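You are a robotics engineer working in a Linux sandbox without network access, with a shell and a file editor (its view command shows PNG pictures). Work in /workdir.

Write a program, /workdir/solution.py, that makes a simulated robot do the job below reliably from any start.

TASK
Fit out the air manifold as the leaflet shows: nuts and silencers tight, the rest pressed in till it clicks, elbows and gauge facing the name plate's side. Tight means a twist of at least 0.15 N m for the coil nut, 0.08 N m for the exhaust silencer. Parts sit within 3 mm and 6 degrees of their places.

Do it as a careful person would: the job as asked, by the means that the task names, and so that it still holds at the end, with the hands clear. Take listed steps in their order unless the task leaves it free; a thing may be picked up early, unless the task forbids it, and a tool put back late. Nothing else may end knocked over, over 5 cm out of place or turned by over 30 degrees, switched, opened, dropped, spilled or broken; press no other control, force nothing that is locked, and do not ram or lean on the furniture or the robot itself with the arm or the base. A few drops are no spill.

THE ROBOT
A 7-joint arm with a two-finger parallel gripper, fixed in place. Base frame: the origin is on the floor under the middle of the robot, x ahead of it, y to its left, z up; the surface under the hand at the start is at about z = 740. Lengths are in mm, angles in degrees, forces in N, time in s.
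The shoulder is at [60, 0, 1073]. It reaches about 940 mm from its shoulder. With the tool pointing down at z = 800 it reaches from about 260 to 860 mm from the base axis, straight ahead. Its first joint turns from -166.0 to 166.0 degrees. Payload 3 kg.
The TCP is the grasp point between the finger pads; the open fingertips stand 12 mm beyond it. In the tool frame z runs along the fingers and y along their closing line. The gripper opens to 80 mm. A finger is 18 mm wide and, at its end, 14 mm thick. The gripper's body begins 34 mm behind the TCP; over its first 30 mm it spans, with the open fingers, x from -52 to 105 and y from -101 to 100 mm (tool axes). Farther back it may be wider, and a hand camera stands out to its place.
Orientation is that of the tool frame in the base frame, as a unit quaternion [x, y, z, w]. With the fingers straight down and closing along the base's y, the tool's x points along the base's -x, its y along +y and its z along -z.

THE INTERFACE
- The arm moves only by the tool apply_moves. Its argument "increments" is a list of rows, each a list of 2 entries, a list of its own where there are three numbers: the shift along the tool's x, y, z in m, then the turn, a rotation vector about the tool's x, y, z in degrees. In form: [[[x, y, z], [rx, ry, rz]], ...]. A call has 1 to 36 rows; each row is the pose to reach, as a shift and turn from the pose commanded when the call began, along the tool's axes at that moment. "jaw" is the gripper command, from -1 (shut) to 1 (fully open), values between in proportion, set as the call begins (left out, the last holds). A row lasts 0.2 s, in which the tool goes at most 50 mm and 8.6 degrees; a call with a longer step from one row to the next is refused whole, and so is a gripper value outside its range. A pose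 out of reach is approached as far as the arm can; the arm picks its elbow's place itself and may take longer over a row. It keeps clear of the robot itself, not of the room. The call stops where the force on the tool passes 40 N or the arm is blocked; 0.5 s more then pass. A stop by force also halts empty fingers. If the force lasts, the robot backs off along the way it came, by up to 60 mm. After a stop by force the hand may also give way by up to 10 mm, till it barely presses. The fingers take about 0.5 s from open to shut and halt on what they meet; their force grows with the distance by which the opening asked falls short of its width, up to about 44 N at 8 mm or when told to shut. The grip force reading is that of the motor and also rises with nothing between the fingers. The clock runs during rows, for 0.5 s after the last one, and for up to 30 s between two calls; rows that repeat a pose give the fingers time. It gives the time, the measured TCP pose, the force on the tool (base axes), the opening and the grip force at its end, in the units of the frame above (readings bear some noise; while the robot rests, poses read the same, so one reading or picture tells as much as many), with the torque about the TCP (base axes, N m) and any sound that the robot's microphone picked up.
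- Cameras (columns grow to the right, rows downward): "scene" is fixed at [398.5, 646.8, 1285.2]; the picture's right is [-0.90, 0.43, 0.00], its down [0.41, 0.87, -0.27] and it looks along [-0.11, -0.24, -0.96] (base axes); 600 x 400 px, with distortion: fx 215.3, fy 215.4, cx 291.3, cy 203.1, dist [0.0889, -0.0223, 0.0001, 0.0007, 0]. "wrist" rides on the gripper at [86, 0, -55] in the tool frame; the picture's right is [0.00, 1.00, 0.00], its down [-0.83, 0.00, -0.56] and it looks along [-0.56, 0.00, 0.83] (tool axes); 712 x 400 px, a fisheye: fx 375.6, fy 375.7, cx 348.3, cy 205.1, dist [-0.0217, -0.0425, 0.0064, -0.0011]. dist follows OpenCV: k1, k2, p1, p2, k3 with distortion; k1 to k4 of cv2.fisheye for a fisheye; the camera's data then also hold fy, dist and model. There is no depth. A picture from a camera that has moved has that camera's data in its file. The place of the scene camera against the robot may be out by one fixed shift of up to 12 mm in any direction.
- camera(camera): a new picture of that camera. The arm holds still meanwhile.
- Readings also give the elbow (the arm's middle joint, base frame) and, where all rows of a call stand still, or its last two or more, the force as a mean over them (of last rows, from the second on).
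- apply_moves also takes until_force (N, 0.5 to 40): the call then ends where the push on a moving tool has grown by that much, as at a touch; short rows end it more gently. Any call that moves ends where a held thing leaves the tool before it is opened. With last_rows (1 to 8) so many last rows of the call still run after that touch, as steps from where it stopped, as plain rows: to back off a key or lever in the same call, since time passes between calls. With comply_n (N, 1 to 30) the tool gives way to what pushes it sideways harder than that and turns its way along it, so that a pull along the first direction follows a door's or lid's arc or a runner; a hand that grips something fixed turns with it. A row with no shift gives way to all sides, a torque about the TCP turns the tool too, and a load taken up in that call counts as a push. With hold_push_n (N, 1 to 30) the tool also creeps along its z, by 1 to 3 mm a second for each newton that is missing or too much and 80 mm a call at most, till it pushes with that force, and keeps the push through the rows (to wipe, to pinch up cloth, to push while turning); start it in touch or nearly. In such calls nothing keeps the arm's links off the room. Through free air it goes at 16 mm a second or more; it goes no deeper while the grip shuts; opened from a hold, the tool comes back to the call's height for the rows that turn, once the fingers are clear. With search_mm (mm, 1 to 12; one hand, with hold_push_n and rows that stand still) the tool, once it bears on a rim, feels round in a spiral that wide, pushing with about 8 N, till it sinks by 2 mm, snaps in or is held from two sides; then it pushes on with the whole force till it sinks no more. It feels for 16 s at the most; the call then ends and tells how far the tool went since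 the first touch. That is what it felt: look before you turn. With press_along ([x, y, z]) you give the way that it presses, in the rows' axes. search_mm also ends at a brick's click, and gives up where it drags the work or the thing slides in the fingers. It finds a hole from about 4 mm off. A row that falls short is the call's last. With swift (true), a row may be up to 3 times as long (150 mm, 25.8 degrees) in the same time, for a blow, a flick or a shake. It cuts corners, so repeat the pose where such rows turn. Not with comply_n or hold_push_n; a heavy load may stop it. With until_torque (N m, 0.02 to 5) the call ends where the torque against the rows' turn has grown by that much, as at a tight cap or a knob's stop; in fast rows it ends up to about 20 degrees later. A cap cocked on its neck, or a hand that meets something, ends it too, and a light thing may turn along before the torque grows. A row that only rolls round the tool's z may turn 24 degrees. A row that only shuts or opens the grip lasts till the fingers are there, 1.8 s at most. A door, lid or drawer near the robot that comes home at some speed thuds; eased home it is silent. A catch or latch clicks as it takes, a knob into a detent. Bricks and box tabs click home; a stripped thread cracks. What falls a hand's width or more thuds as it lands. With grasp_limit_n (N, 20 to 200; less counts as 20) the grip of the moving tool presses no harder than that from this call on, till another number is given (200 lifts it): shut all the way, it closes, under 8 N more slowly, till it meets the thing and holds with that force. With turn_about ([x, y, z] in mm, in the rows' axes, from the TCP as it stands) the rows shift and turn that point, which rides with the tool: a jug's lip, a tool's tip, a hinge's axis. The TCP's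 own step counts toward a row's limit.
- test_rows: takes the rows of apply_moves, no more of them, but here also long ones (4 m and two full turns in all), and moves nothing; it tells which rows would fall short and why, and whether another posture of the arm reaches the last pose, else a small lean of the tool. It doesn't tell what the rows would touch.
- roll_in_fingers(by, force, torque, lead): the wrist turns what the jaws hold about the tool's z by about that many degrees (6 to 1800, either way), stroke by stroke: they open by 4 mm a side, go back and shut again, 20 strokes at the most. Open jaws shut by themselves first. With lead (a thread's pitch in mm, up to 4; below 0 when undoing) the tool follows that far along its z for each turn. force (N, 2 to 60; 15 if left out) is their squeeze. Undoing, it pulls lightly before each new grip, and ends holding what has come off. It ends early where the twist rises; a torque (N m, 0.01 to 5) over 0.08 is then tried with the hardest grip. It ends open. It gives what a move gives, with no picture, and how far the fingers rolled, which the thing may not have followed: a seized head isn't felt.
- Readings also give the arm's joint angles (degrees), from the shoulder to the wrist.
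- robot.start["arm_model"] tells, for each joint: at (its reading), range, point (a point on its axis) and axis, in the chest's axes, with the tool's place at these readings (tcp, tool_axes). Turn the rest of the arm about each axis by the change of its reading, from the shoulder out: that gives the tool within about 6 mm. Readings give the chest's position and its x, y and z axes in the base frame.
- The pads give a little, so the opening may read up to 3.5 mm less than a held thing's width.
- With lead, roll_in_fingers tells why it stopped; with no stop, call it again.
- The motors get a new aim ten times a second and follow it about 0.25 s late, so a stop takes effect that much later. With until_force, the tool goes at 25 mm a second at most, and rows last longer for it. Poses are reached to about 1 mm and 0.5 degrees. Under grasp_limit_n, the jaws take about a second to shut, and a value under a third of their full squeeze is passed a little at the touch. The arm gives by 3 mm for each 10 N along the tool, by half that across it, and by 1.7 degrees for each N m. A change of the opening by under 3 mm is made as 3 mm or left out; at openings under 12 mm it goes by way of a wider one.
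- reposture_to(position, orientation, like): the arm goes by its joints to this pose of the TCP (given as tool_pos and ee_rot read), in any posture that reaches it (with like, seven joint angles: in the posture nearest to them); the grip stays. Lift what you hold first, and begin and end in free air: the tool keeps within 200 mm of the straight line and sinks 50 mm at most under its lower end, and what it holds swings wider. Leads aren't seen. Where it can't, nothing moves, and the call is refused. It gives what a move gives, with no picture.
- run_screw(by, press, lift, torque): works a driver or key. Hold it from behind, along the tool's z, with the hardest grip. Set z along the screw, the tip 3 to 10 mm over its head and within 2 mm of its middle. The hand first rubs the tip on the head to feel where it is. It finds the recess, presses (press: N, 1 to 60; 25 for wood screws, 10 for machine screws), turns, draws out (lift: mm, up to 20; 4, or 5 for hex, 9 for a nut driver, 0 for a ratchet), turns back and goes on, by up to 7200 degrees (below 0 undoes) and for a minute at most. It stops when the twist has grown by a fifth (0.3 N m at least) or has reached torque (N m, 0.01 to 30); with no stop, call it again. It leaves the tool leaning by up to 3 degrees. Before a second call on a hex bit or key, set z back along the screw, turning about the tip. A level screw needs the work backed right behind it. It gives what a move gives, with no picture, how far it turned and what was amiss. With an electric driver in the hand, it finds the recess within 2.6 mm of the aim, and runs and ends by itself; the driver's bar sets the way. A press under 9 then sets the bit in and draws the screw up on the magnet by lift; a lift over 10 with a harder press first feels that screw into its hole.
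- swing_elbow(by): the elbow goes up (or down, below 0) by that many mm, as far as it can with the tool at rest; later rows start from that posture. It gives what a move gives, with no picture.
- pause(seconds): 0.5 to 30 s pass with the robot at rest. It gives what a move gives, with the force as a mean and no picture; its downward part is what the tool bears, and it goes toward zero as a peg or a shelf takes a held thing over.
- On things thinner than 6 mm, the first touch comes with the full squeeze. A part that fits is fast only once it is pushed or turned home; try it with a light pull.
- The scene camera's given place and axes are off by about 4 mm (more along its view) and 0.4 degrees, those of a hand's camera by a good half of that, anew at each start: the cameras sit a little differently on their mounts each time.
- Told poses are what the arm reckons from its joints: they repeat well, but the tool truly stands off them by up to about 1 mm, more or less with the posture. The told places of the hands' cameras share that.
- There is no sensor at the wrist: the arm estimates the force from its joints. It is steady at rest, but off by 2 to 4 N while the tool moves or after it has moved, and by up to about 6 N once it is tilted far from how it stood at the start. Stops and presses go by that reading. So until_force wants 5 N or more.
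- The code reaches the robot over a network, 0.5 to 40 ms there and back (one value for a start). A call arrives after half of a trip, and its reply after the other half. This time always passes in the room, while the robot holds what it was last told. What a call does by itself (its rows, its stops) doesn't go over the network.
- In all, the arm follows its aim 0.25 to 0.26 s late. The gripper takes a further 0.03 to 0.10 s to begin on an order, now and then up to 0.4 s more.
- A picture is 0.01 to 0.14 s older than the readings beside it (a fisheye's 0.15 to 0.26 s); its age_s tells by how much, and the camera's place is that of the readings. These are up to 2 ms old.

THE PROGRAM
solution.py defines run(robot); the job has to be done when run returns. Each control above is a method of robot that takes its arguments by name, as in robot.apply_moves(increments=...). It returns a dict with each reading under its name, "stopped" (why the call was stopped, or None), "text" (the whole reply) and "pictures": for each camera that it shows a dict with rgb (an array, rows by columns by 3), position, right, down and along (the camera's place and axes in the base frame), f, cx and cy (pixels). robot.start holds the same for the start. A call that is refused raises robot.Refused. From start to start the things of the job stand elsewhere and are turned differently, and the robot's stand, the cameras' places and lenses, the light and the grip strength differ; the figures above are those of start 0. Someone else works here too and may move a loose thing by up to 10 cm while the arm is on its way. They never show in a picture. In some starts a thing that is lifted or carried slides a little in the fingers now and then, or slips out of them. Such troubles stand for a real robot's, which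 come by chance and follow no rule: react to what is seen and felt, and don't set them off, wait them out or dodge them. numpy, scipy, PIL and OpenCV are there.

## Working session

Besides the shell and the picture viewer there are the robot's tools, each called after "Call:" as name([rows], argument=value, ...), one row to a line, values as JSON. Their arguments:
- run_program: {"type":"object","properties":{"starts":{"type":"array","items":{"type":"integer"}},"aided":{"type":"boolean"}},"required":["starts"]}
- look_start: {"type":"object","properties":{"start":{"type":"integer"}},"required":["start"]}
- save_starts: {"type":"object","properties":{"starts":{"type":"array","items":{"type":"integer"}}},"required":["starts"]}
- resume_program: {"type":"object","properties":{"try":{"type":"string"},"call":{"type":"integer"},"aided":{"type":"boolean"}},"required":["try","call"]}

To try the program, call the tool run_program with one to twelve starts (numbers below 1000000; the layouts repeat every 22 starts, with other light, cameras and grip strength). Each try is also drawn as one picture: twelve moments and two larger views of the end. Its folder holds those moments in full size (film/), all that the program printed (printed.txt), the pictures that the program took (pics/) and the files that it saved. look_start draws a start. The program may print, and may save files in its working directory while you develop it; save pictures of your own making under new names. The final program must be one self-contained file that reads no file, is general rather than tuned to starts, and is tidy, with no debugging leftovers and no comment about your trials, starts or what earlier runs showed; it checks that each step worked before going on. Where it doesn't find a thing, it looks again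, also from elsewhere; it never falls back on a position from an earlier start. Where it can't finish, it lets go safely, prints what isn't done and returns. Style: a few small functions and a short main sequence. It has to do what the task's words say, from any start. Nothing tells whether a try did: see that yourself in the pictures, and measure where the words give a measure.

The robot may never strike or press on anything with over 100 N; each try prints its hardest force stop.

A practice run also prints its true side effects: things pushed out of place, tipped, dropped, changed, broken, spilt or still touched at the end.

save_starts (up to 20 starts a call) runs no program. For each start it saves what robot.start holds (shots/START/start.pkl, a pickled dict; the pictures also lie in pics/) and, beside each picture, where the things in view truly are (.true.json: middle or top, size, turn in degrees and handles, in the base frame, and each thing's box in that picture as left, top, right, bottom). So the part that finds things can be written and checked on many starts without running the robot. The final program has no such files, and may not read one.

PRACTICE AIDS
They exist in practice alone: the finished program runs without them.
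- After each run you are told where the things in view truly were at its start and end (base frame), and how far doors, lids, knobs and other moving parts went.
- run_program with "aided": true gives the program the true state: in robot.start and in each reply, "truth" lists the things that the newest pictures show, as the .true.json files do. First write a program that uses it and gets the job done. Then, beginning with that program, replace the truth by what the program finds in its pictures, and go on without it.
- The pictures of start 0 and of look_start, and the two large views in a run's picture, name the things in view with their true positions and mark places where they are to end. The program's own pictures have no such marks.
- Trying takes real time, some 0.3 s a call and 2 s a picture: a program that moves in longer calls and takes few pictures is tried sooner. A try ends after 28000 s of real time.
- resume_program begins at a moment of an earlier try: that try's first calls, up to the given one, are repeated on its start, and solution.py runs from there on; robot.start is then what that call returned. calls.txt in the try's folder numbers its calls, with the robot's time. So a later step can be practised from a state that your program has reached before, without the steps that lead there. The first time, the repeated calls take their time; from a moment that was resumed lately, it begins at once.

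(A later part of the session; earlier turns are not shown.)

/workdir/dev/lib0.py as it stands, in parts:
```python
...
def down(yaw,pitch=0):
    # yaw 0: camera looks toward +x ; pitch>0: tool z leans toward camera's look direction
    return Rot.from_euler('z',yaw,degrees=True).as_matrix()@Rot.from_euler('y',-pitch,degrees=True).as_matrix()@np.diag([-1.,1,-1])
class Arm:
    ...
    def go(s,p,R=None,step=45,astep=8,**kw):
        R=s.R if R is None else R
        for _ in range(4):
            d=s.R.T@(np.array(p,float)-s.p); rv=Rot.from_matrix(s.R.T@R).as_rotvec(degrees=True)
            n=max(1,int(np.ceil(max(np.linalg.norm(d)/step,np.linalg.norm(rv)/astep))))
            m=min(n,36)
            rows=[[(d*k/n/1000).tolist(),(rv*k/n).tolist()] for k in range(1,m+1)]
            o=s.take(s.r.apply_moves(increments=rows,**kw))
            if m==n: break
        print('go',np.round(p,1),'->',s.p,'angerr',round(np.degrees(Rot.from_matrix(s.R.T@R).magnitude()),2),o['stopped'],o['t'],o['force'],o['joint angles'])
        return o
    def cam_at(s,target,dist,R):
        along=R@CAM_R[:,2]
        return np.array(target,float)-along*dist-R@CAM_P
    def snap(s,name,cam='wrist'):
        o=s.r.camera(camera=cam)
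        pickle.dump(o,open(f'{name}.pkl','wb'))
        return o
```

Call:
run_program(starts=[2], aided=true)

```text
start 2: the program ran to its end; ended at 5 s after 8 calls; force stops 0; side effects: none; picture: runs/003_start2/film.png
truly, at the start (base frame, mm): manifold block middle [565.0, 120.0, 777.0], turned -90.0 degrees; solenoid coil middle [320.0, 65.0, 756.0], turned -126.0 degrees; solenoid coil middle [360.0, -35.0, 756.0], turned -135.0 degrees; solenoid coil middle [419.0, -296.0, 756.0], turned 28.0 degrees; coil nut middle [477.0, 201.0, 746.0], turned 42.0 degrees; coil plug middle [743.0, -155.0, 753.0], turned -57.0 degrees; elbow fitting middle [331.0, 451.0, 747.0], turned -144.0 degrees; blanking cap middle [717.0, 446.0, 747.0], turned 129.0 degrees; coil nut middle [478.0, 141.0, 746.0], turned 112.0 degrees; coil plug middle [400.0, 85.0, 753.0], turned 44.0 degrees; elbow fitting middle [623.0, 316.0, 747.0], turned -129.0 degrees; blanking cap middle [286.0, 261.0, 747.0], turned -65.0 degrees; coil nut middle [662.0, -372.0, 746.0], turned -178.0 degrees; coil plug middle [348.0, -138.0, 753.0], turned -117.0 degrees; elbow fitting middle [690.0, 525.0, 747.0], turned 53.0 degrees; blanking cap middle [406.0, 303.0, 747.0], turned 68.0 degrees
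truly, at the end (base frame, mm): manifold block middle [565.0, 120.0, 777.0], turned -90.0 degrees; solenoid coil middle [320.0, 65.0, 756.0], turned -126.0 degrees; solenoid coil middle [360.0, -35.0, 756.0], turned -135.0 degrees; solenoid coil middle [419.0, -296.0, 756.0], turned 28.0 degrees; coil nut middle [477.0, 201.0, 746.0], turned 42.0 degrees; coil plug middle [743.0, -155.0, 753.0], turned -57.0 degrees; elbow fitting middle [331.0, 451.0, 747.0], turned -144.0 degrees; blanking cap middle [717.0, 446.0, 747.0], turned 129.0 degrees; coil nut middle [478.0, 141.0, 746.0], turned 112.0 degrees; coil plug middle [400.0, 85.0, 753.0], turned 44.0 degrees; elbow fitting middle [623.0, 316.0, 747.0], turned -129.0 degrees; blanking cap middle [286.0, 261.0, 747.0], turned -65.0 degrees; coil nut middle [662.0, -372.0, 746.0], turned -178.0 degrees; coil plug middle [348.0, -138.0, 753.0], turned -117.0 degrees; elbow fitting middle [690.0, 525.0, 747.0], turned 53.0 degrees; blanking cap middle [406.0, 303.0, 747.0], turned 68.0 degrees
['Refused', 'start']
go [ 480  100 1000] -> [ 479.2  100.9 1000. ] angerr 0.32 None 1.7 [0.8, 0.0, 1.6] [1.1, -21.8, 14.3, 159.3, -0.3, 22.8, 15.8]
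t: 1.7
tool_pos: [479.2, 100.9, 1000.0]
ee_rot: [0.001, 0.985, -0.002, 0.172]
force: [0.8, 0.0, 1.6]
ft_torque: [0.12, 0.06, -0.1]
finger_gap: 80.1
finger_force: 0.1
joint angles: [1.1, -21.8, 14.3, 159.3, -0.3, 22.8, 15.8]
elbow: [15.9, 20.1, 1396.1]
joints allow a turn about the tool's z of: [150.0, -270.0]
chest position: [-0.1, -0.1, 1073.1]
chest axes: [[1.0, 0.0, 0.0], [0.0, 1.0, 0.0], [0.0, 0.0, 1.0]] dict_keys(['stopped', 'text', 't', 'tool_pos', 'ee_rot', 'force', 'ft_torque', 'finger_gap', 'finger_force', 'joint angles', 'elbow', "joints allow a turn about the tool's z of", 'chest position', 'chest axes', 'truth', 'pictures']) dict_keys([])
taken dict_keys(['stopped', 'text', 'taken', 'truth', 'pictures'])
go [ 560  100 1000] -> [ 560.8   99.6 1000.4] angerr 0.36 None 2.7 [0.3, -0.5, 0.3] [-5.4, -8.3, 16.7, 148.6, -8.6, 15.0, 19.1]
go [600 180 980] -> [600.1 180.3 980.3] angerr 0.24 None 3.8 [2.0, 0.3, 2.5] [-5.7, 4.0, 22.9, 136.5, -29.5, 17.7, 43.6]
go [600  20 980] -> [599.9  19.9 979.7] angerr 0.56 None 5.1 [0.8, 1.9, 1.4] [-14.0, -0.7, 16.0, 144.4, -1.5, 11.0, 3.5]
```

```bash
cd /workdir; ls -R runs/003_start2; cat runs/003_start2/calls.txt | cut -c1-300; python3 -c "
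import cv2,numpy as np,glob
fs=sorted(glob.glob('runs/003_start2/pics/*wrist.png'));print(fs)
a=[cv2.rotate(cv2.imread(f),cv2.ROTATE_180) for f in fs[-4:]]
cv2.imwrite('/tmp/a.png',np.vstack([np.hstack(a[:2]),np.hstack(a[2:])]))
"
```

```text
runs/003_start2:
calls.txt
film
film.png
l0.pkl
l1.pkl
l2.pkl
l3.pkl
pics
printed.txt
solution.py

runs/003_start2/film:
00_0s.png
01_0s.png
02_0s.png
03_5s.png
04_5s.png
05_5s.png
06_5s.png
07_5s.png
08_5s.png
09_5s.png
10_5s.png
11_5s.png

runs/003_start2/pics:
000_scene.json
000_scene.png
000_wrist.json
000_wrist.png
002_wrist.json
002_wrist.png
004_wrist.json
004_wrist.png
006_wrist.json
006_wrist.png
009_wrist.json
009_wrist.png
1 1.7 s apply_moves
2 1.7 s camera
3 2.7 s apply_moves
4 2.7 s camera
5 3.8 s apply_moves
6 3.8 s camera
7 5.1 s apply_moves
8 5.1 s camera
['runs/003_start2/pics/000_wrist.png', 'runs/003_start2/pics/002_wrist.png', 'runs/003_start2/pics/004_wrist.png', 'runs/003_start2/pics/006_wrist.png', 'runs/003_start2/pics/009_wrist.png']
```

View /tmp/a.png

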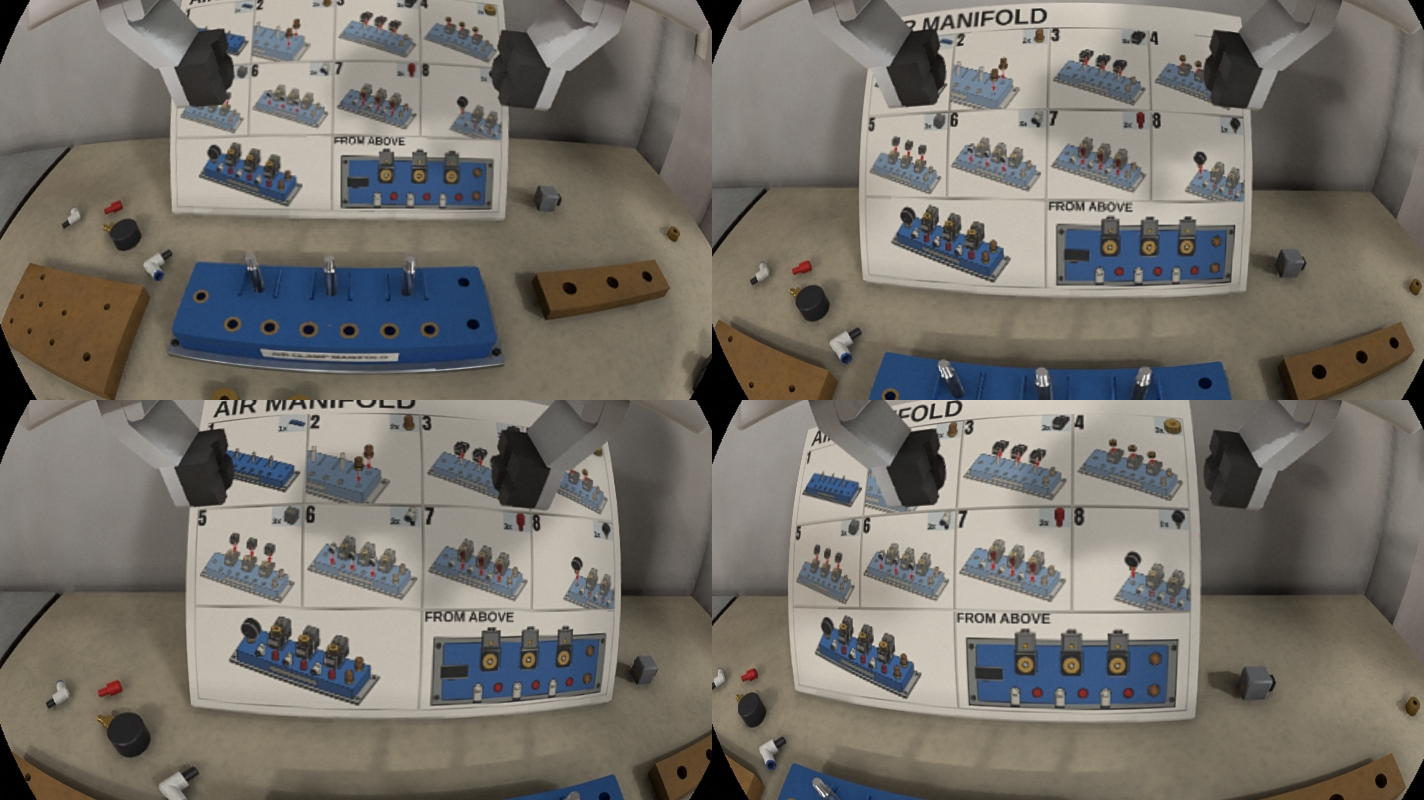

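View /workdir/runs/003_start2/film.png

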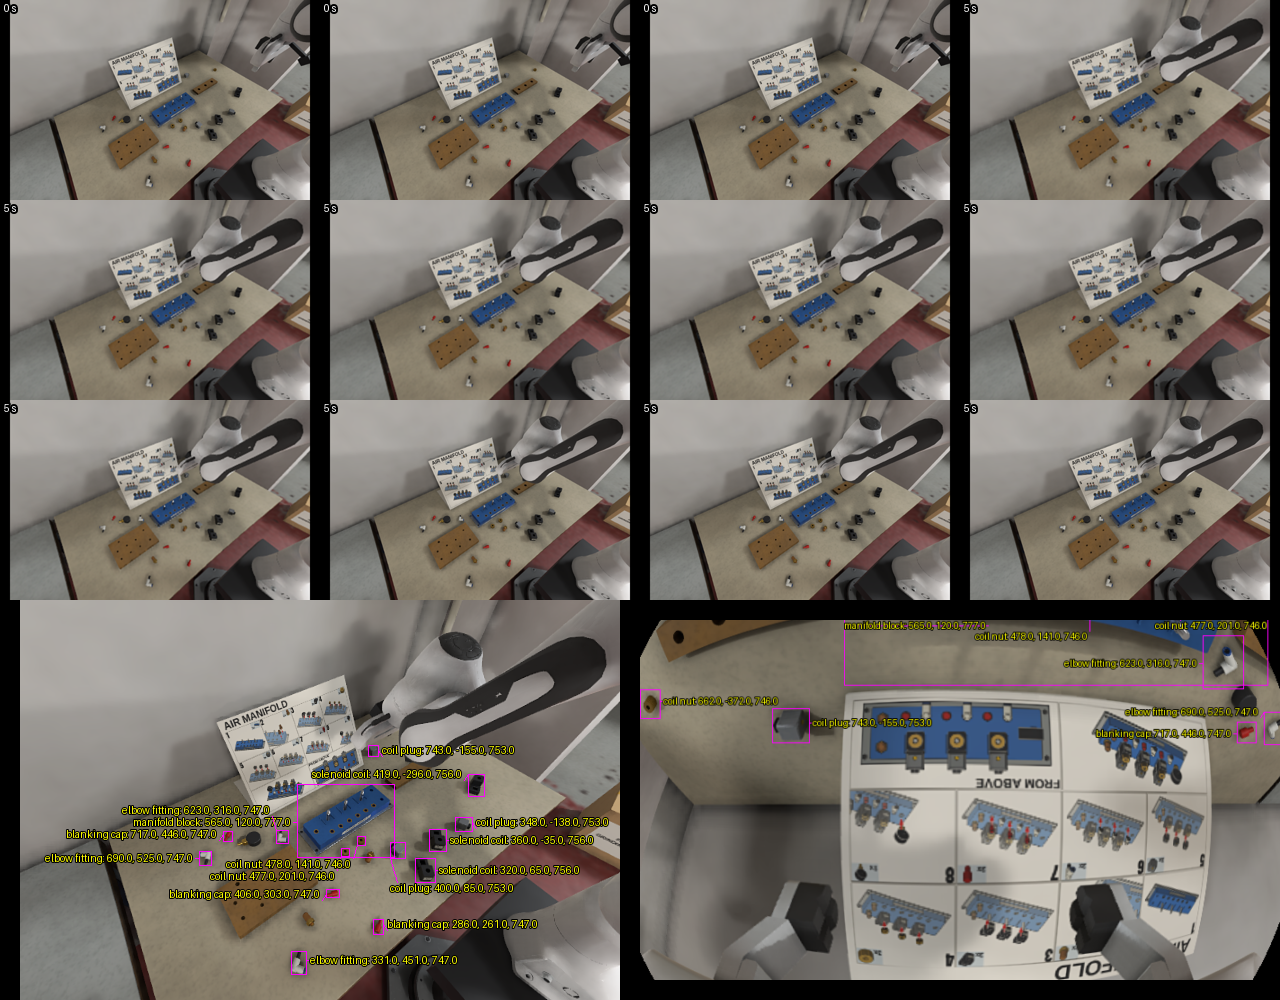

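```bash
cd /workdir; cat > dev/cam.py <<'E'
import numpy as np, cv2, json, pickle
def axes(c): return np.array([c['right'],c['down'],c['along']],float).T
def project(c,P):
    P=np.asarray(P,float); q=(P-np.array(c['position']))@axes(c)
    k=c['dist']
    if c['model']=='fisheye':
        r=np.hypot(q[...,0],q[...,1]); th=np.arctan2(r,q[...,2]); t2=th*th
        s=th*(1+t2*(k[0]+t2*(k[1]+t2*(k[2]+t2*k[3]))))/np.maximum(r,1e-9)
        x,y=q[...,0]*s,q[...,1]*s
    else:
        a,b=q[...,0]/q[...,2],q[...,1]/q[...,2]; r2=a*a+b*b; s=1+r2*(k[0]+r2*(k[1]+r2*k[4]))
        x=a*s+2*k[2]*a*b+k[3]*(r2+2*a*a); y=b*s+k[2]*(r2+2*b*b)+2*k[3]*a*b
    return np.stack([c['cx']+c['f']*x,c['cy']+c['fy']*y],-1)
def rays(c,uv):
    uv=np.asarray(uv,float); x=(uv[...,0]-c['cx'])/c['f']; y=(uv[...,1]-c['cy'])/c['fy']; k=c['dist']
    if c['model']=='fisheye':
        rd=np.hypot(x,y); th=rd.copy()
        for _ in range(20):
            t2=th*th; th=np.minimum(rd/(1+t2*(k[0]+t2*(k[1]+t2*(k[2]+t2*k[3])))),1.45)
        s=np.sin(th)/np.maximum(rd,1e-9); q=np.stack([x*s,y*s,np.cos(th)],-1)
    else:
        a,b=x.copy(),y.copy()
        for _ in range(20):
            r2=a*a+b*b; s=1+r2*(k[0]+r2*(k[1]+r2*k[4])); a,b=x/s,y/s
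        q=np.stack([a,b,np.ones_like(a)],-1); q/=np.linalg.norm(q,axis=-1,keepdims=True)
    return q@axes(c).T
def on_plane(c,uv,z):
    d=rays(c,uv); o=np.array(c['position']); return o+d*((z-o[2])/d[...,2])[...,None]
def load(png):
    c=json.load(open(png[:-4]+'.json')); c['rgb']=cv2.imread(png)[:,:,::-1].copy(); return c
def plane_view(c,o,ex,ey,w,h,res):
    u,v=np.meshgrid((np.arange(w)-w/2)*res,(np.arange(h)-h/2)*res)
    P=np.array(o,float)+u[...,None]*np.array(ex,float)+v[...,None]*np.array(ey,float)
    uv=project(c,P).astype(np.float32)
    return cv2.remap(c['rgb'],uv[...,0],uv[...,1],cv2.INTER_CUBIC)
def tri(cs,uvs):
    A=np.zeros((3,3));b=np.zeros(3)
    for c,uv in zip(cs,uvs):
        d=rays(c,np.array(uv,float)); M=np.eye(3)-np.outer(d,d); A+=M; b+=M@np.array(c['position'])
    return np.linalg.solve(A,b)
def sheet(ims,n,path):
    h=max(i.shape[0] for i in ims);w=max(i.shape[1] for i in ims)
    ims=[cv2.copyMakeBorder(i,0,h-i.shape[0],0,w-i.shape[1],0) for i in ims]
    while len(ims)%n: ims.append(np.zeros_like(ims[0]))
    cv2.imwrite(path,np.vstack([np.hstack(ims[i:i+n]) for i in range(0,len(ims),n)])[:,:,::-1])
E
cd dev; python3 -c "
from cam import *
d='../runs/003_start2/pics/'
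a=load(d+'002_wrist.png');b=load(d+'004_wrist.png');c=load(d+'006_wrist.png');e=load(d+'009_wrist.png')
f=lambda u,v:(711-u,399-v)
print('BL',tri([a,b,c,e],[f(172,213),f(863-712,281),f(191,706-400),f(797-712,690-400)]))
print('BR',tri([a,b,c,e],[f(505,219),f(1247-712,291),f(611,701-400),f(1194-712,718-400)]))
print('mid',tri([a,b,c,e],[f(333,134),f(1048-712,200),f(423,610-400),f(955-712,610-400)]))
print('mid2',tri([b,c,e],[f(1049-712,109),f(422,506-400),f(958-712,509-400)]))
s=pickle.load(open('../shots/2/start.pkl','rb'))['pictures']['scene']
print(on_plane(s,np.array([[240,219],[343,165],[89,237],[378,100],[543,200]]),740))
"
```

```text
BL [726.73689178 349.1142751  732.96857488]
BR [709.59285657 -80.48696626 740.95193367]
mid [766.37603823 128.44304403 821.5096077 ]
mid2 [817.40806727 126.44095786 896.0474986 ]
[[ 725.72334461  337.4917467   740.        ]
 [ 719.57956598  -89.15007346  740.        ]
 [ 921.70764702  718.72763079  740.        ]
 [ 943.62394101 -500.70768989  740.        ]
 [ 234.79130592 -483.18460103  740.        ]]
```

```bash
cd /workdir; cat dev/lib0.py > solution.py; cat >> solution.py <<'E'
def run(robot):
    a=Arm(robot)
    a.go([520,100,1000],down(0,20))
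    R=down(0,22)
    k=0
    for row,(x,z,ys) in enumerate([(748,785,(20,230)),(790,858,(-25,75,180,280)),(842,935,(280,180,75,-25))]):
        for y in ys:
            a.go(a.cam_at([x,y,z],165,R),R); a.snap(f'l{k}'); k+=1
    a.go([520,0,1000],down(0,0))
    # block
    for y in (30,120,210):
        R=down(0,-25); a.go(a.cam_at([565,y,780],190,R),R); a.snap(f'l{k}'); k+=1
    for y in (210,120,30):
        R=down(0,10); a.go(a.cam_at([565,y,790],185,R),R); a.snap(f'l{k}'); k+=1
E
```

```text
(no output)
```

Call:
run_program(starts=[2])

```text
start 2: the program ran to its end; ended at 28 s after 34 calls; force stops 0; side effects: none; picture: runs/004_start2/film.png
truly, at the start (base frame, mm): manifold block middle [565.0, 120.0, 777.0], turned -90.0 degrees; solenoid coil middle [320.0, 65.0, 756.0], turned -126.0 degrees; solenoid coil middle [360.0, -35.0, 756.0], turned -135.0 degrees; solenoid coil middle [419.0, -296.0, 756.0], turned 28.0 degrees; coil nut middle [477.0, 201.0, 746.0], turned 42.0 degrees; coil plug middle [743.0, -155.0, 753.0], turned -57.0 degrees; elbow fitting middle [331.0, 451.0, 747.0], turned -144.0 degrees; blanking cap middle [717.0, 446.0, 747.0], turned 129.0 degrees; coil nut middle [478.0, 141.0, 746.0], turned 112.0 degrees; coil plug middle [400.0, 85.0, 753.0], turned 44.0 degrees; elbow fitting middle [623.0, 316.0, 747.0], turned -129.0 degrees; blanking cap middle [286.0, 261.0, 747.0], turned -65.0 degrees; coil nut middle [662.0, -372.0, 746.0], turned -178.0 degrees; coil plug middle [348.0, -138.0, 753.0], turned -117.0 degrees; elbow fitting middle [690.0, 525.0, 747.0], turned 53.0 degrees; blanking cap middle [406.0, 303.0, 747.0], turned 68.0 degrees
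truly, at the end (base frame, mm): manifold block middle [565.0, 120.0, 777.0], turned -90.0 degrees; solenoid coil middle [320.0, 65.0, 756.0], turned -126.0 degrees; solenoid coil middle [360.0, -35.0, 756.0], turned -135.0 degrees; solenoid coil middle [419.0, -296.0, 756.0], turned 28.0 degrees; coil nut middle [477.0, 201.0, 746.0], turned 42.0 degrees; coil plug middle [743.0, -155.0, 753.0], turned -57.0 degrees; elbow fitting middle [331.0, 451.0, 747.0], turned -144.0 degrees; blanking cap middle [717.0, 446.0, 747.0], turned 129.0 degrees; coil nut middle [478.0, 141.0, 746.0], turned 112.0 degrees; coil plug middle [400.0, 85.0, 753.0], turned 44.0 degrees; elbow fitting middle [623.0, 316.0, 747.0], turned -129.0 degrees; blanking cap middle [286.0, 261.0, 747.0], turned -65.0 degrees; coil nut middle [662.0, -372.0, 746.0], turned -178.0 degrees; coil plug middle [348.0, -138.0, 753.0], turned -117.0 degrees; elbow fitting middle [690.0, 525.0, 747.0], turned 53.0 degrees; blanking cap middle [406.0, 303.0, 747.0], turned 68.0 degrees
go [ 520  100 1000] -> [519.3 101.  999.7] angerr 0.4 None 1.9 [-0.1, 0.6, 2.0] [0.0, -14.4, 13.3, 152.6, -3.8, 22.3, 16.8]
go [711.2  20.  858. ] -> [713.   21.  858.6] angerr 0.39 None 3.6 [0.9, 0.4, 1.9] [-7.0, 30.1, 7.2, 119.3, -17.6, 9.0, 15.2]
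go [711.2 230.  858. ] -> [711.2 229.7 858.1] angerr 0.31 None 5.2 [0.5, 0.6, 0.6] [21.7, 34.5, -3.1, 109.8, -20.6, 15.7, 38.4]
go [753.2 -25.  931. ] -> [753.7 -24.8 932.1] angerr 0.27 None 6.9 [0.2, 0.9, 0.6] [-11.3, 26.9, 9.3, 110.9, -8.0, 20.8, 2.8]
go [753.2  75.  931. ] -> [753.1  74.8 930.8] angerr 0.36 None 8.0 [1.1, -0.6, 0.9] [0.8, 27.3, 5.3, 109.9, -13.0, 21.5, 16.2]
go [753.2 180.  931. ] -> [753.5 179.8 931.8] angerr 0.36 None 10.0 [0.7, 0.9, 0.9] [11.3, 30.1, 3.5, 104.5, -15.8, 24.9, 27.2]
go [753.2 280.  931. ] -> [753.7 280.4 930.8] angerr 0.23 None 11.3 [0.4, 0.0, 1.3] [19.6, 35.5, 3.4, 95.0, -20.2, 30.5, 38.0]
go [ 805.2  280.  1008. ] -> [ 805.3  280.8 1007.9] angerr 0.23 None 13.2 [0.6, -1.0, 1.0] [17.8, 38.7, 5.4, 77.7, -16.3, 44.0, 31.3]
go [ 805.2  180.  1008. ] -> [ 805.   179.4 1007.9] angerr 0.3 None 14.5 [1.5, -0.6, 0.1] [9.3, 32.2, 5.9, 89.0, -13.3, 37.9, 22.4]
go [ 805.2   75.  1008. ] -> [ 805.7   75.1 1008. ] angerr 0.26 None 15.8 [1.4, 1.3, 1.6] [0.5, 29.0, 6.4, 94.4, -9.3, 35.2, 12.1]
go [ 805.2  -25.  1008. ] -> [ 805.2  -25.1 1008.8] angerr 0.15 None 17.0 [1.0, -0.2, 1.4] [-8.5, 28.3, 7.4, 95.7, -4.4, 34.2, 0.5]
go [ 520    0 1000] -> [5.1910e+02 6.0000e-01 1.0006e+03] angerr 0.11 None 19.0 [0.8, 0.1, 0.2] [-8.6, -9.8, 8.7, 140.9, 2.0, 48.8, -1.5]
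go [589.3  30.  881.4] -> [589.7  29.9 881.1] angerr 0.54 None 20.4 [-2.1, 0.1, -2.7] [-5.9, 26.1, 9.5, 109.7, -2.8, 70.0, 5.1]
go [589.3 120.  881.4] -> [589.8 119.4 881.3] angerr 0.23 None 22.3 [-1.9, -1.2, 0.4] [-2.0, 27.8, 14.3, 107.7, -1.4, 69.7, 13.1]
go [589.3 210.  881.4] -> [589.  210.7 881.4] angerr 0.44 None 23.4 [0.6, -0.4, 0.3] [4.5, 31.6, 16.7, 102.0, -0.4, 70.8, 21.1]
go [530.2 210.  883.4] -> [530.4 209.2 883.5] angerr 0.15 None 25.0 [0.7, 0.2, 0.8] [10.7, 10.5, 12.3, 140.4, -17.3, 20.9, 38.5]
go [530.2 120.  883.4] -> [530.8 120.8 882.3] angerr 0.02 None 26.7 [0.7, 0.4, 0.2] [2.9, 6.8, 10.5, 146.5, -11.8, 17.5, 24.3]
go [530.2  30.  883.4] -> [529.8  30.5 884.4] angerr 0.15 None 27.9 [1.1, 0.8, 1.0] [-4.9, 4.3, 8.1, 149.7, -3.8, 15.9, 6.7]
```

```bash
cd /workdir/dev; python3 -c "
from cam import *
L=[pickle.load(open(f'../runs/004_start2/l{k}.pkl','rb'))['pictures']['wrist'] for k in range(16)]
r=lambda c,s=1.3:cv2.resize(c['rgb'][::-1,::-1].copy(),None,fx=s,fy=s,interpolation=cv2.INTER_CUBIC)
sheet([r(L[i]) for i in (1,0,5,4,3,2)],2,'/tmp/a.png')
sheet([r(L[i]) for i in (6,7,8,9)],2,'/tmp/b.png')
sheet([r(L[i]) for i in (12,13,11,14,10,15)],2,'/tmp/c.png')
"
```

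```text
(no output)
```

View /tmp/a.png

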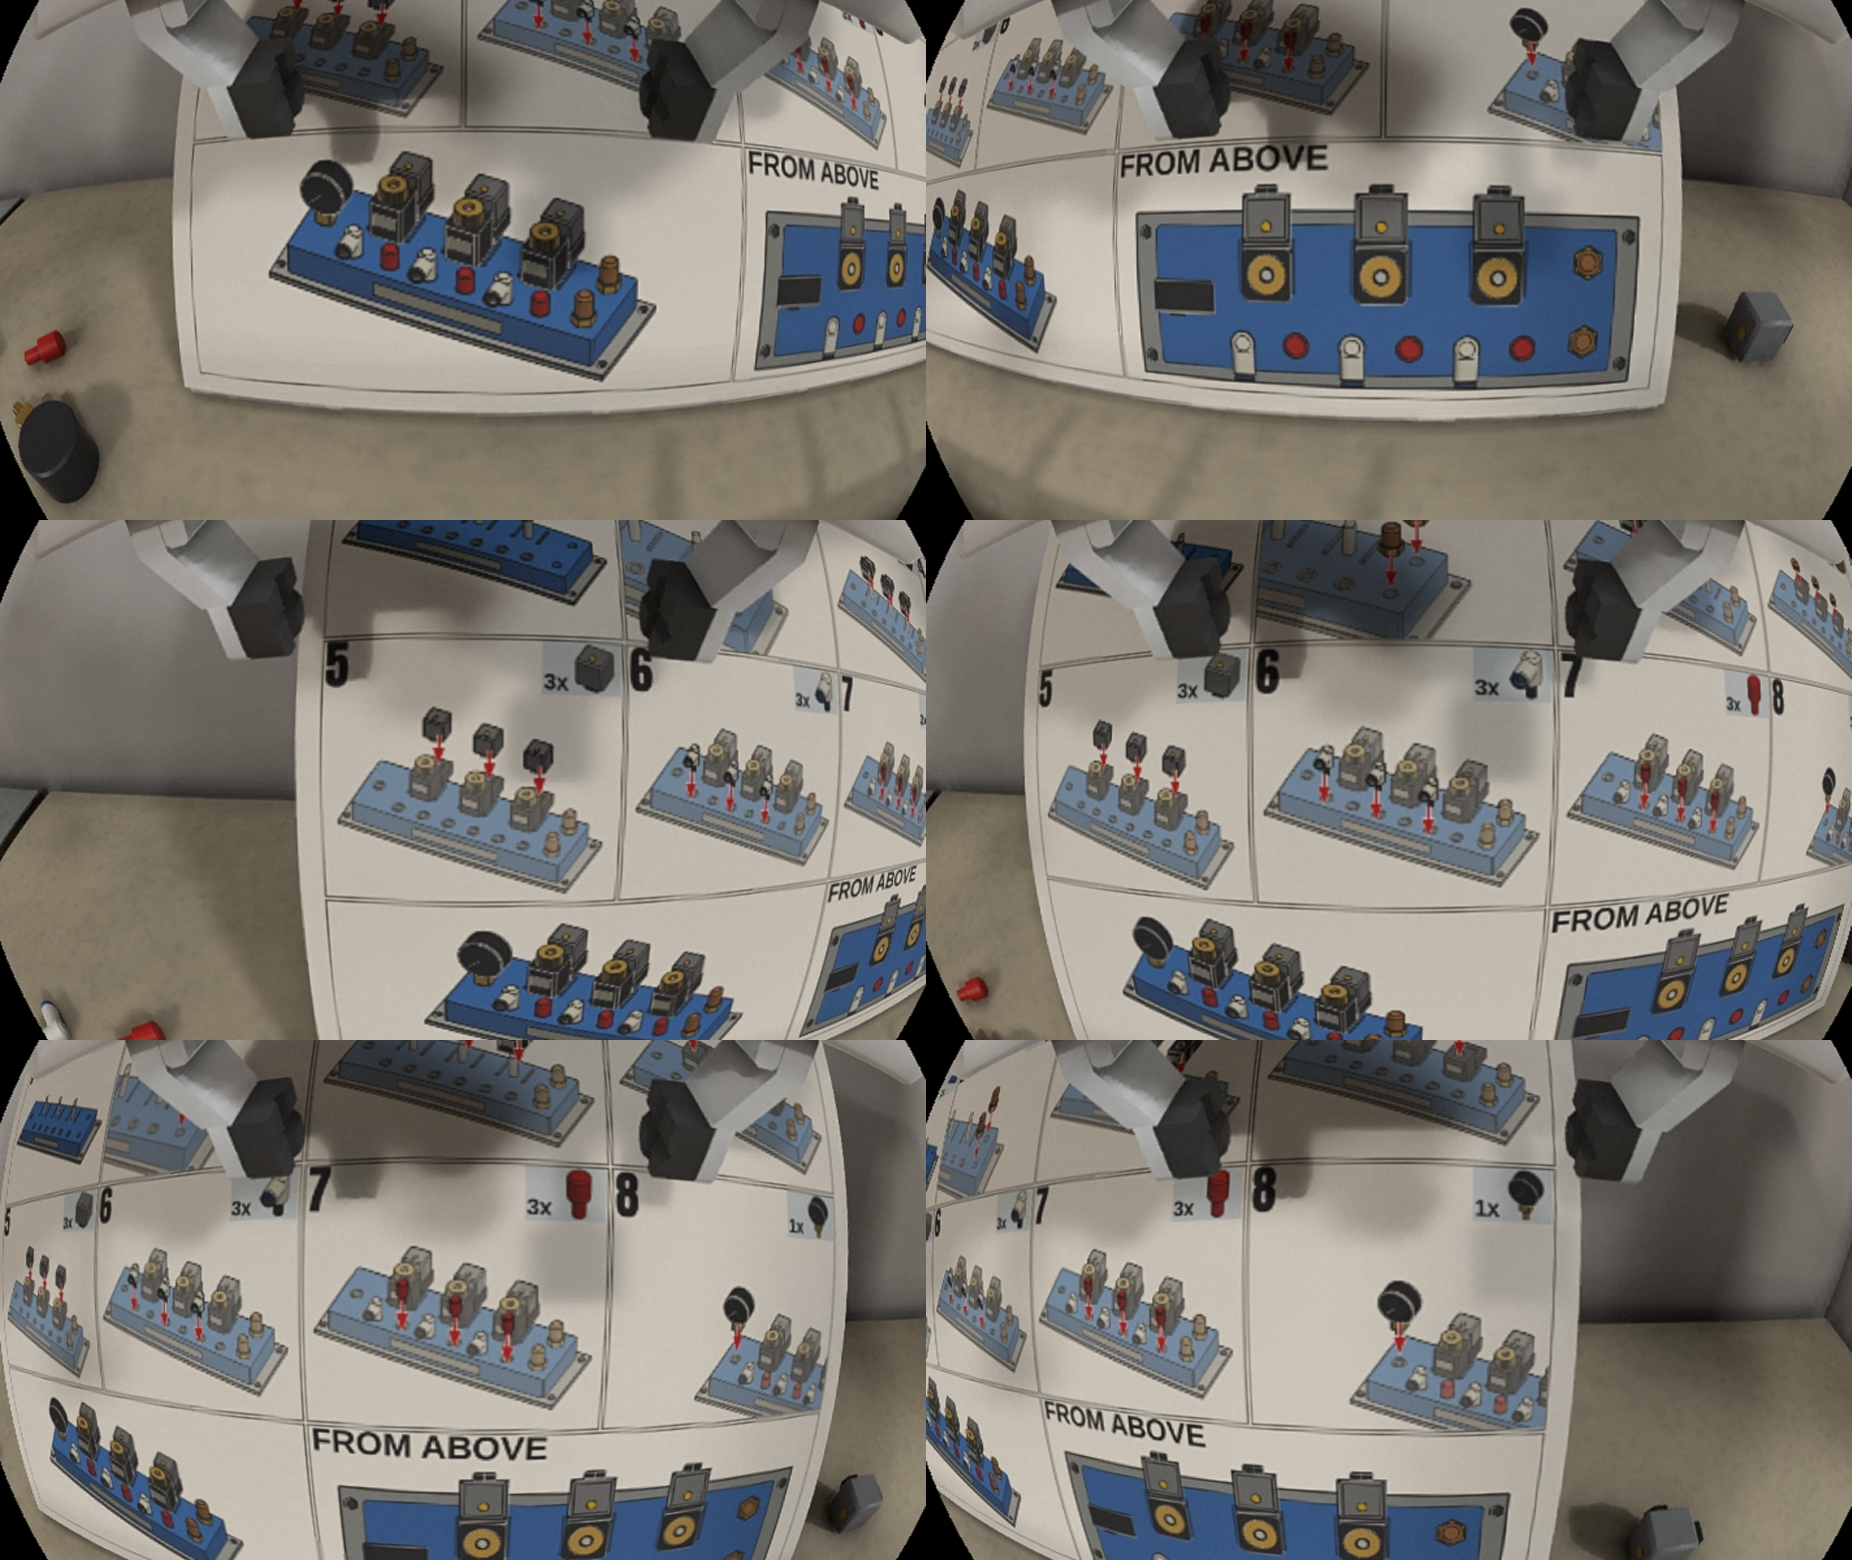

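View /tmp/b.png

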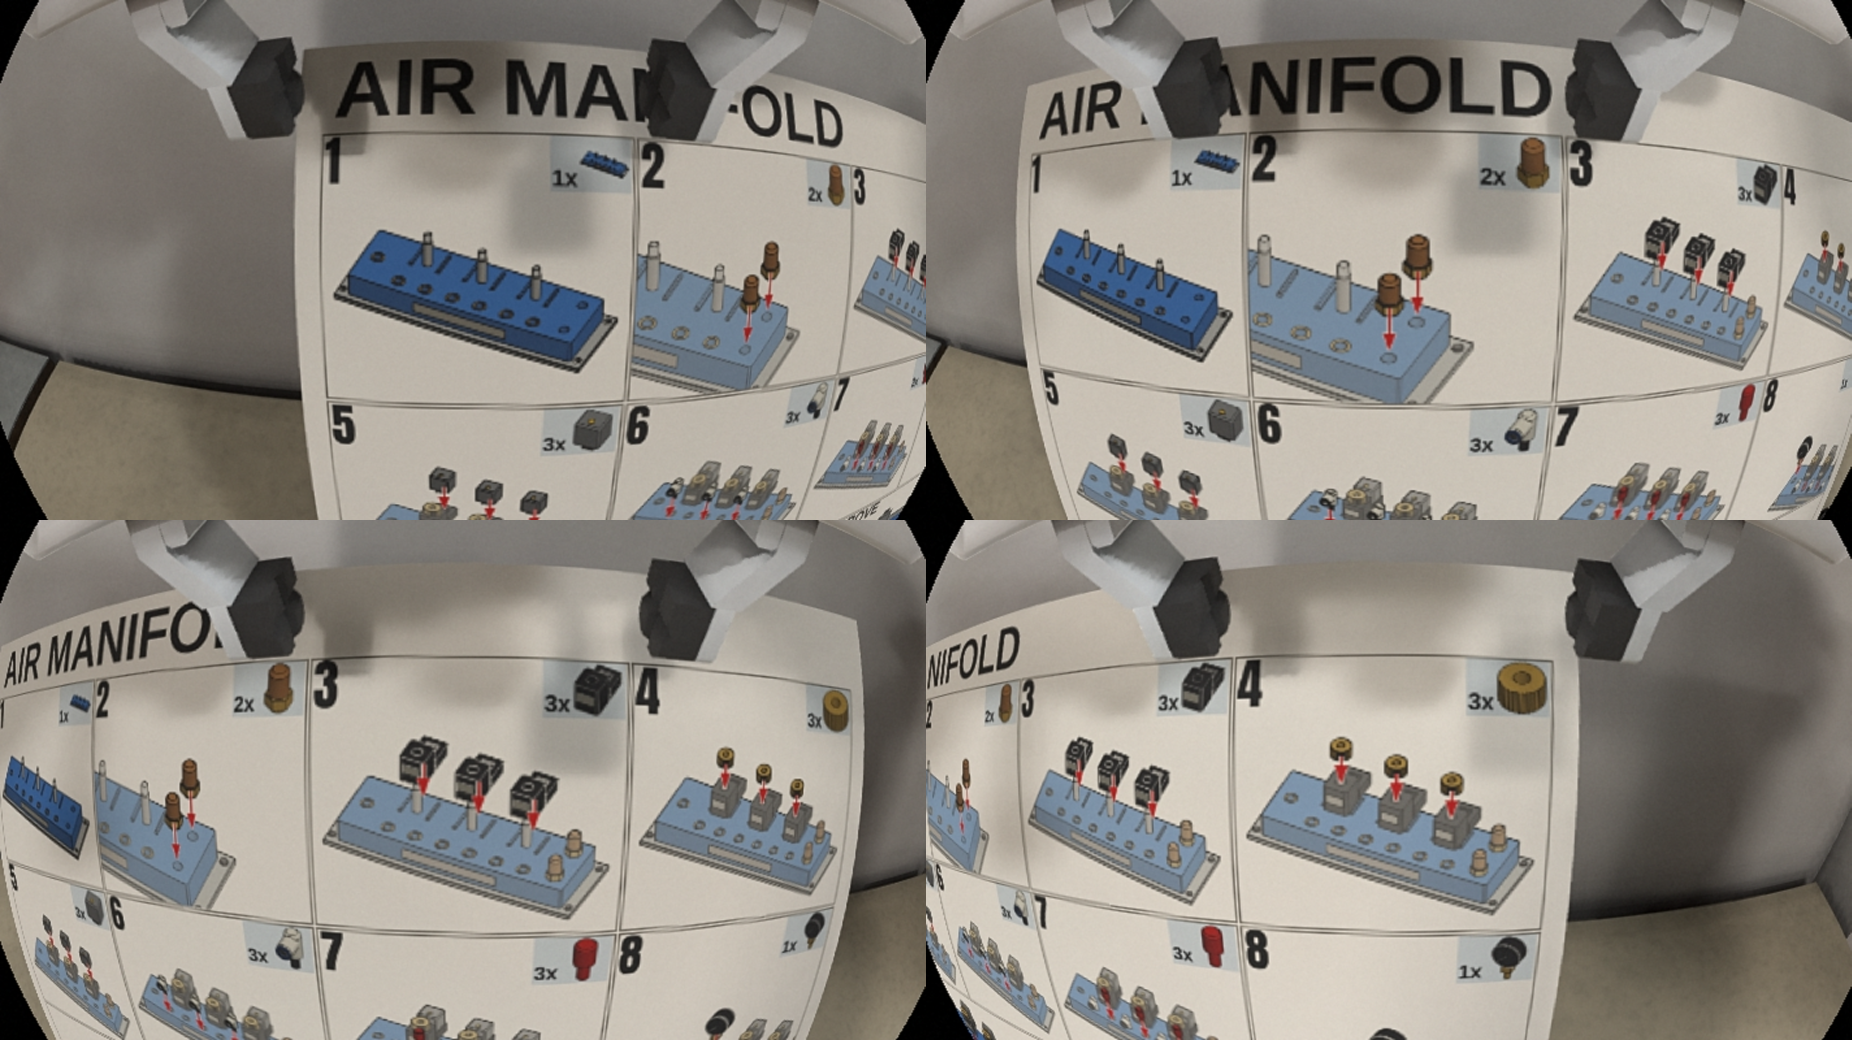

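View /tmp/c.png

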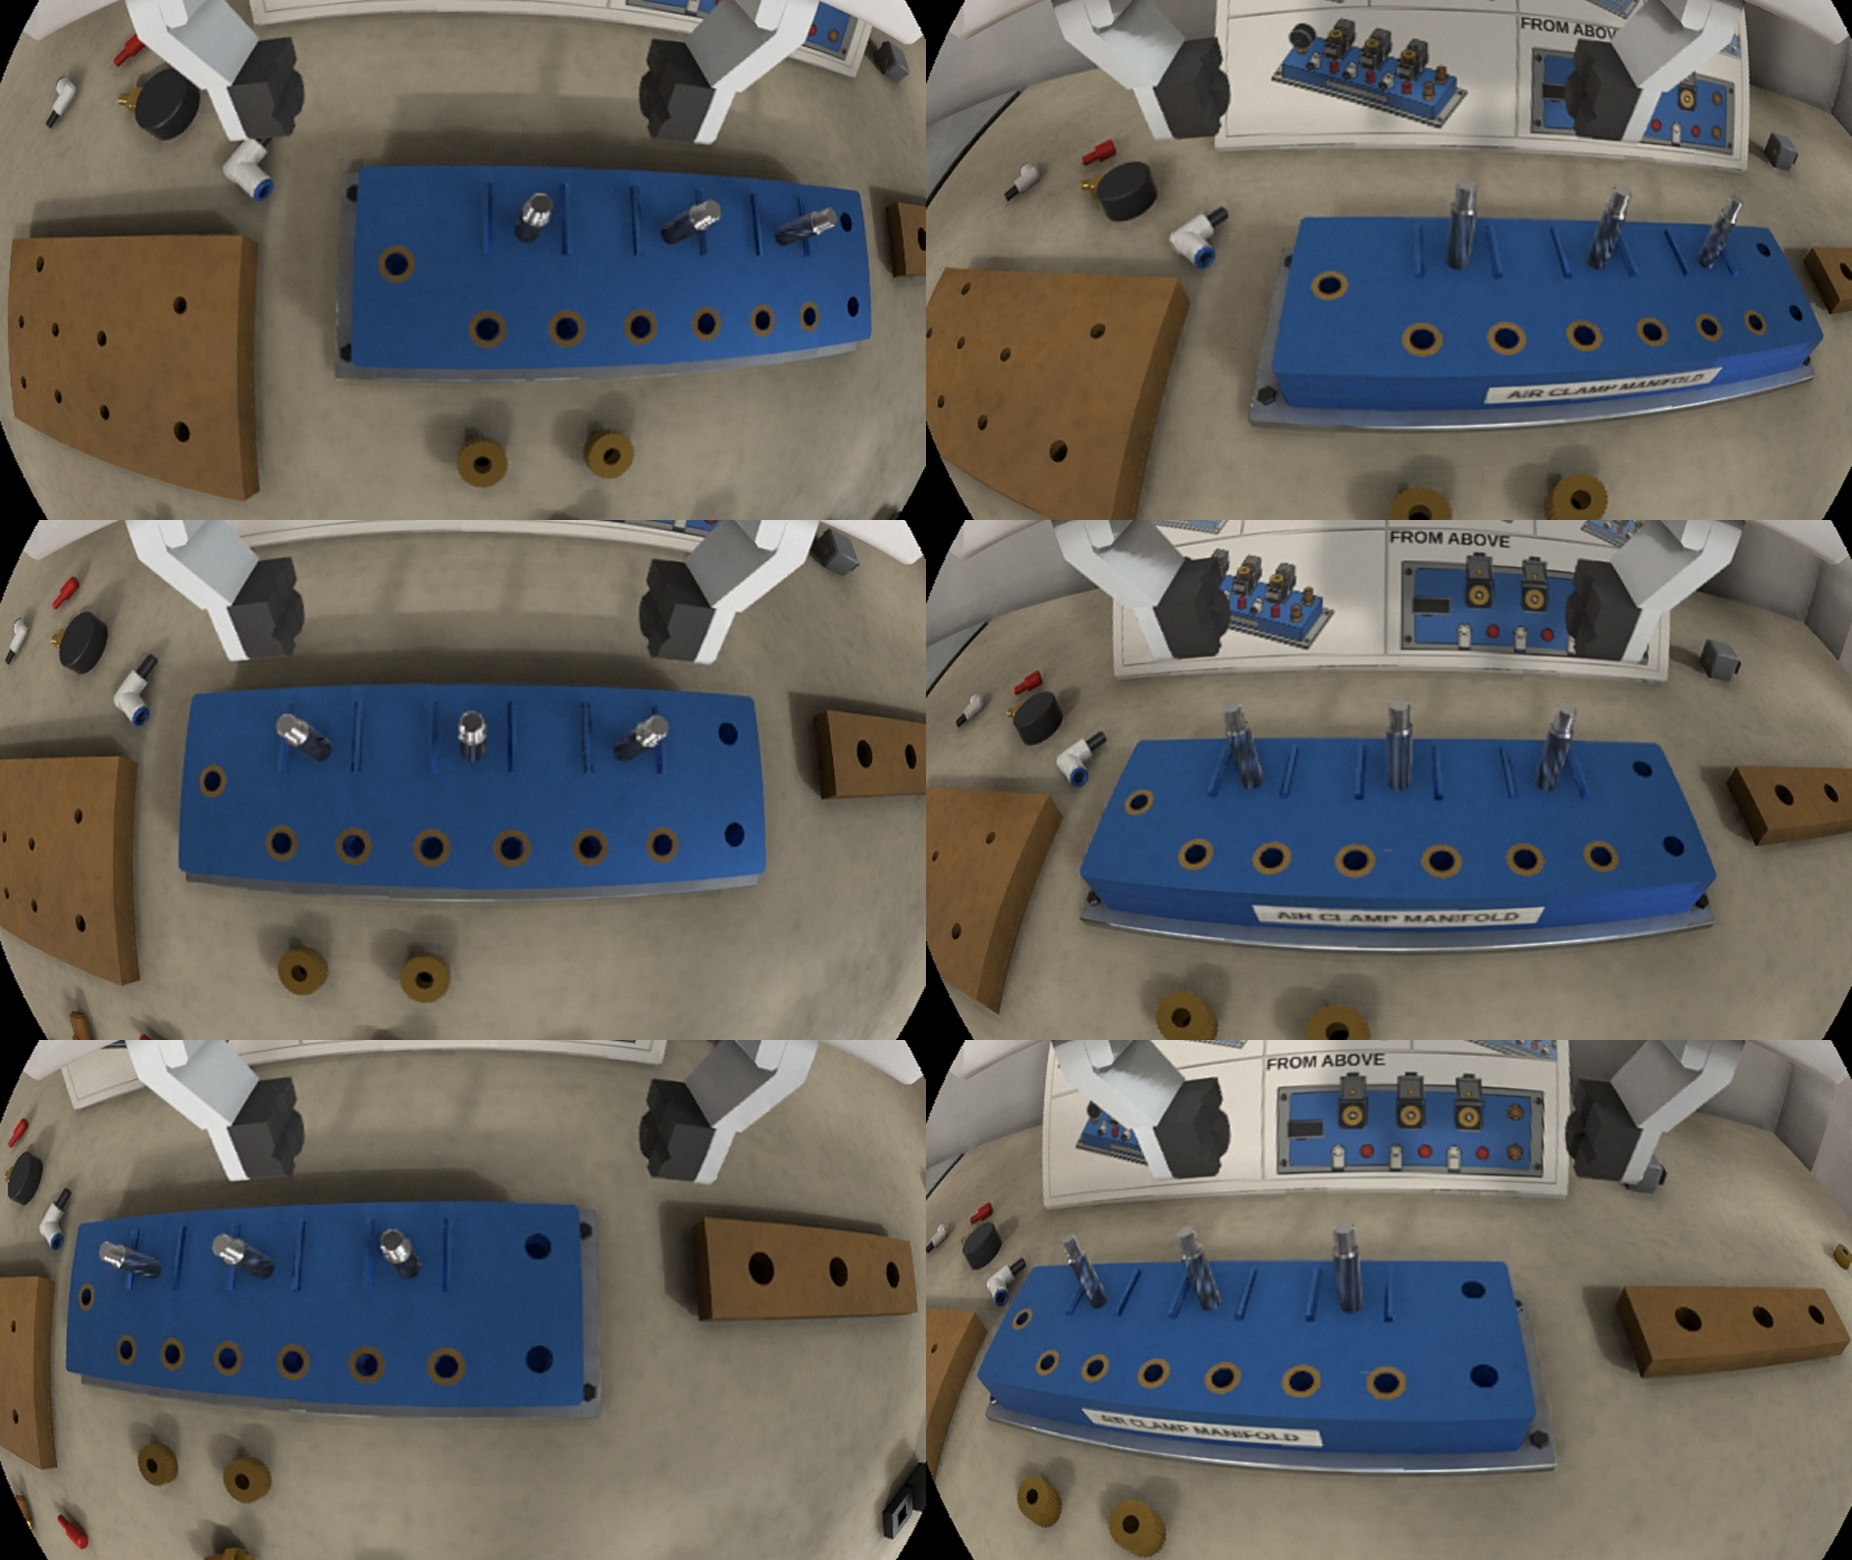

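```bash
cd /workdir/dev; python3 -c "
from cam import *
s=pickle.load(open('../shots/2/start.pkl','rb'))['pictures']['scene']
print(on_plane(s,np.array([[348,256],[288,320],[233,239],[247,292],[390,173]]),748))
w=pickle.load(open('../shots/2/start.pkl','rb'))['pictures']['wrist']
print(on_plane(w,np.array([[568,128],[673,125],[625,259]]),748))
"; cd ..;  cat dev/lib0.py > solution.py; cat >> solution.py <<'E'
def run(robot):
    a=Arm(robot)
    T=dict(coil=(419,-296,756),plug=(348,-138,753),nut=(477,201,746),sil=(403,404,748),cap=(406,303,747),elbow=(331,451,747),gauge=(682,383,750))
    for name,t in T.items():
        az=np.degrees(np.arctan2(t[1],t[0]))
        k=0
        views=[(0,-34,135),(-100,0,125),(-50,10,125),(0,10,125),(50,10,125),(100,0,125),(140,0,125)] if name!='gauge' else [(0,-34,145),(-100,0,140),(-50,0,140),(0,0,140),(50,0,140),(100,0,140)]
        a.go([a.p[0],a.p[1],920]); a.go([t[0],t[1],920],down(az))
        for yaw,pitch,d in views:
            R=down(az+yaw,pitch); p=a.cam_at(t,d,R)
            a.go([a.p[0],a.p[1],860]); a.go([p[0],p[1],860],R); a.go(p,R); a.snap(f'{name}{k}'); k+=1
    a.go([a.p[0],a.p[1],920])
E
```

```text
[[ 432.50388126  153.42143883  748.        ]
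 [ 391.39105295  387.74862274  748.        ]
 [ 668.79625956  390.46945716  748.        ]
 [ 507.86490356  434.6504951   748.        ]
 [ 587.69852418 -188.07286728  748.        ]]
[[424.0570515  156.82656985 748.        ]
 [390.87098606 388.37170507 748.        ]
 [664.99660423 393.90409027 748.        ]]
```

```bash
cd /workdir; sed -i 's/sil=(403,404,748)/sil=(391,388,748)/; s/gauge=(682,383,750)/gauge=(665,393,750)/' solution.py; sed -i "s/        print('go'/        if o['stopped'] or np.linalg.norm(s.p-p)>3: print('go'/" solution.py dev/lib0.py
```

```text
(no output)
```

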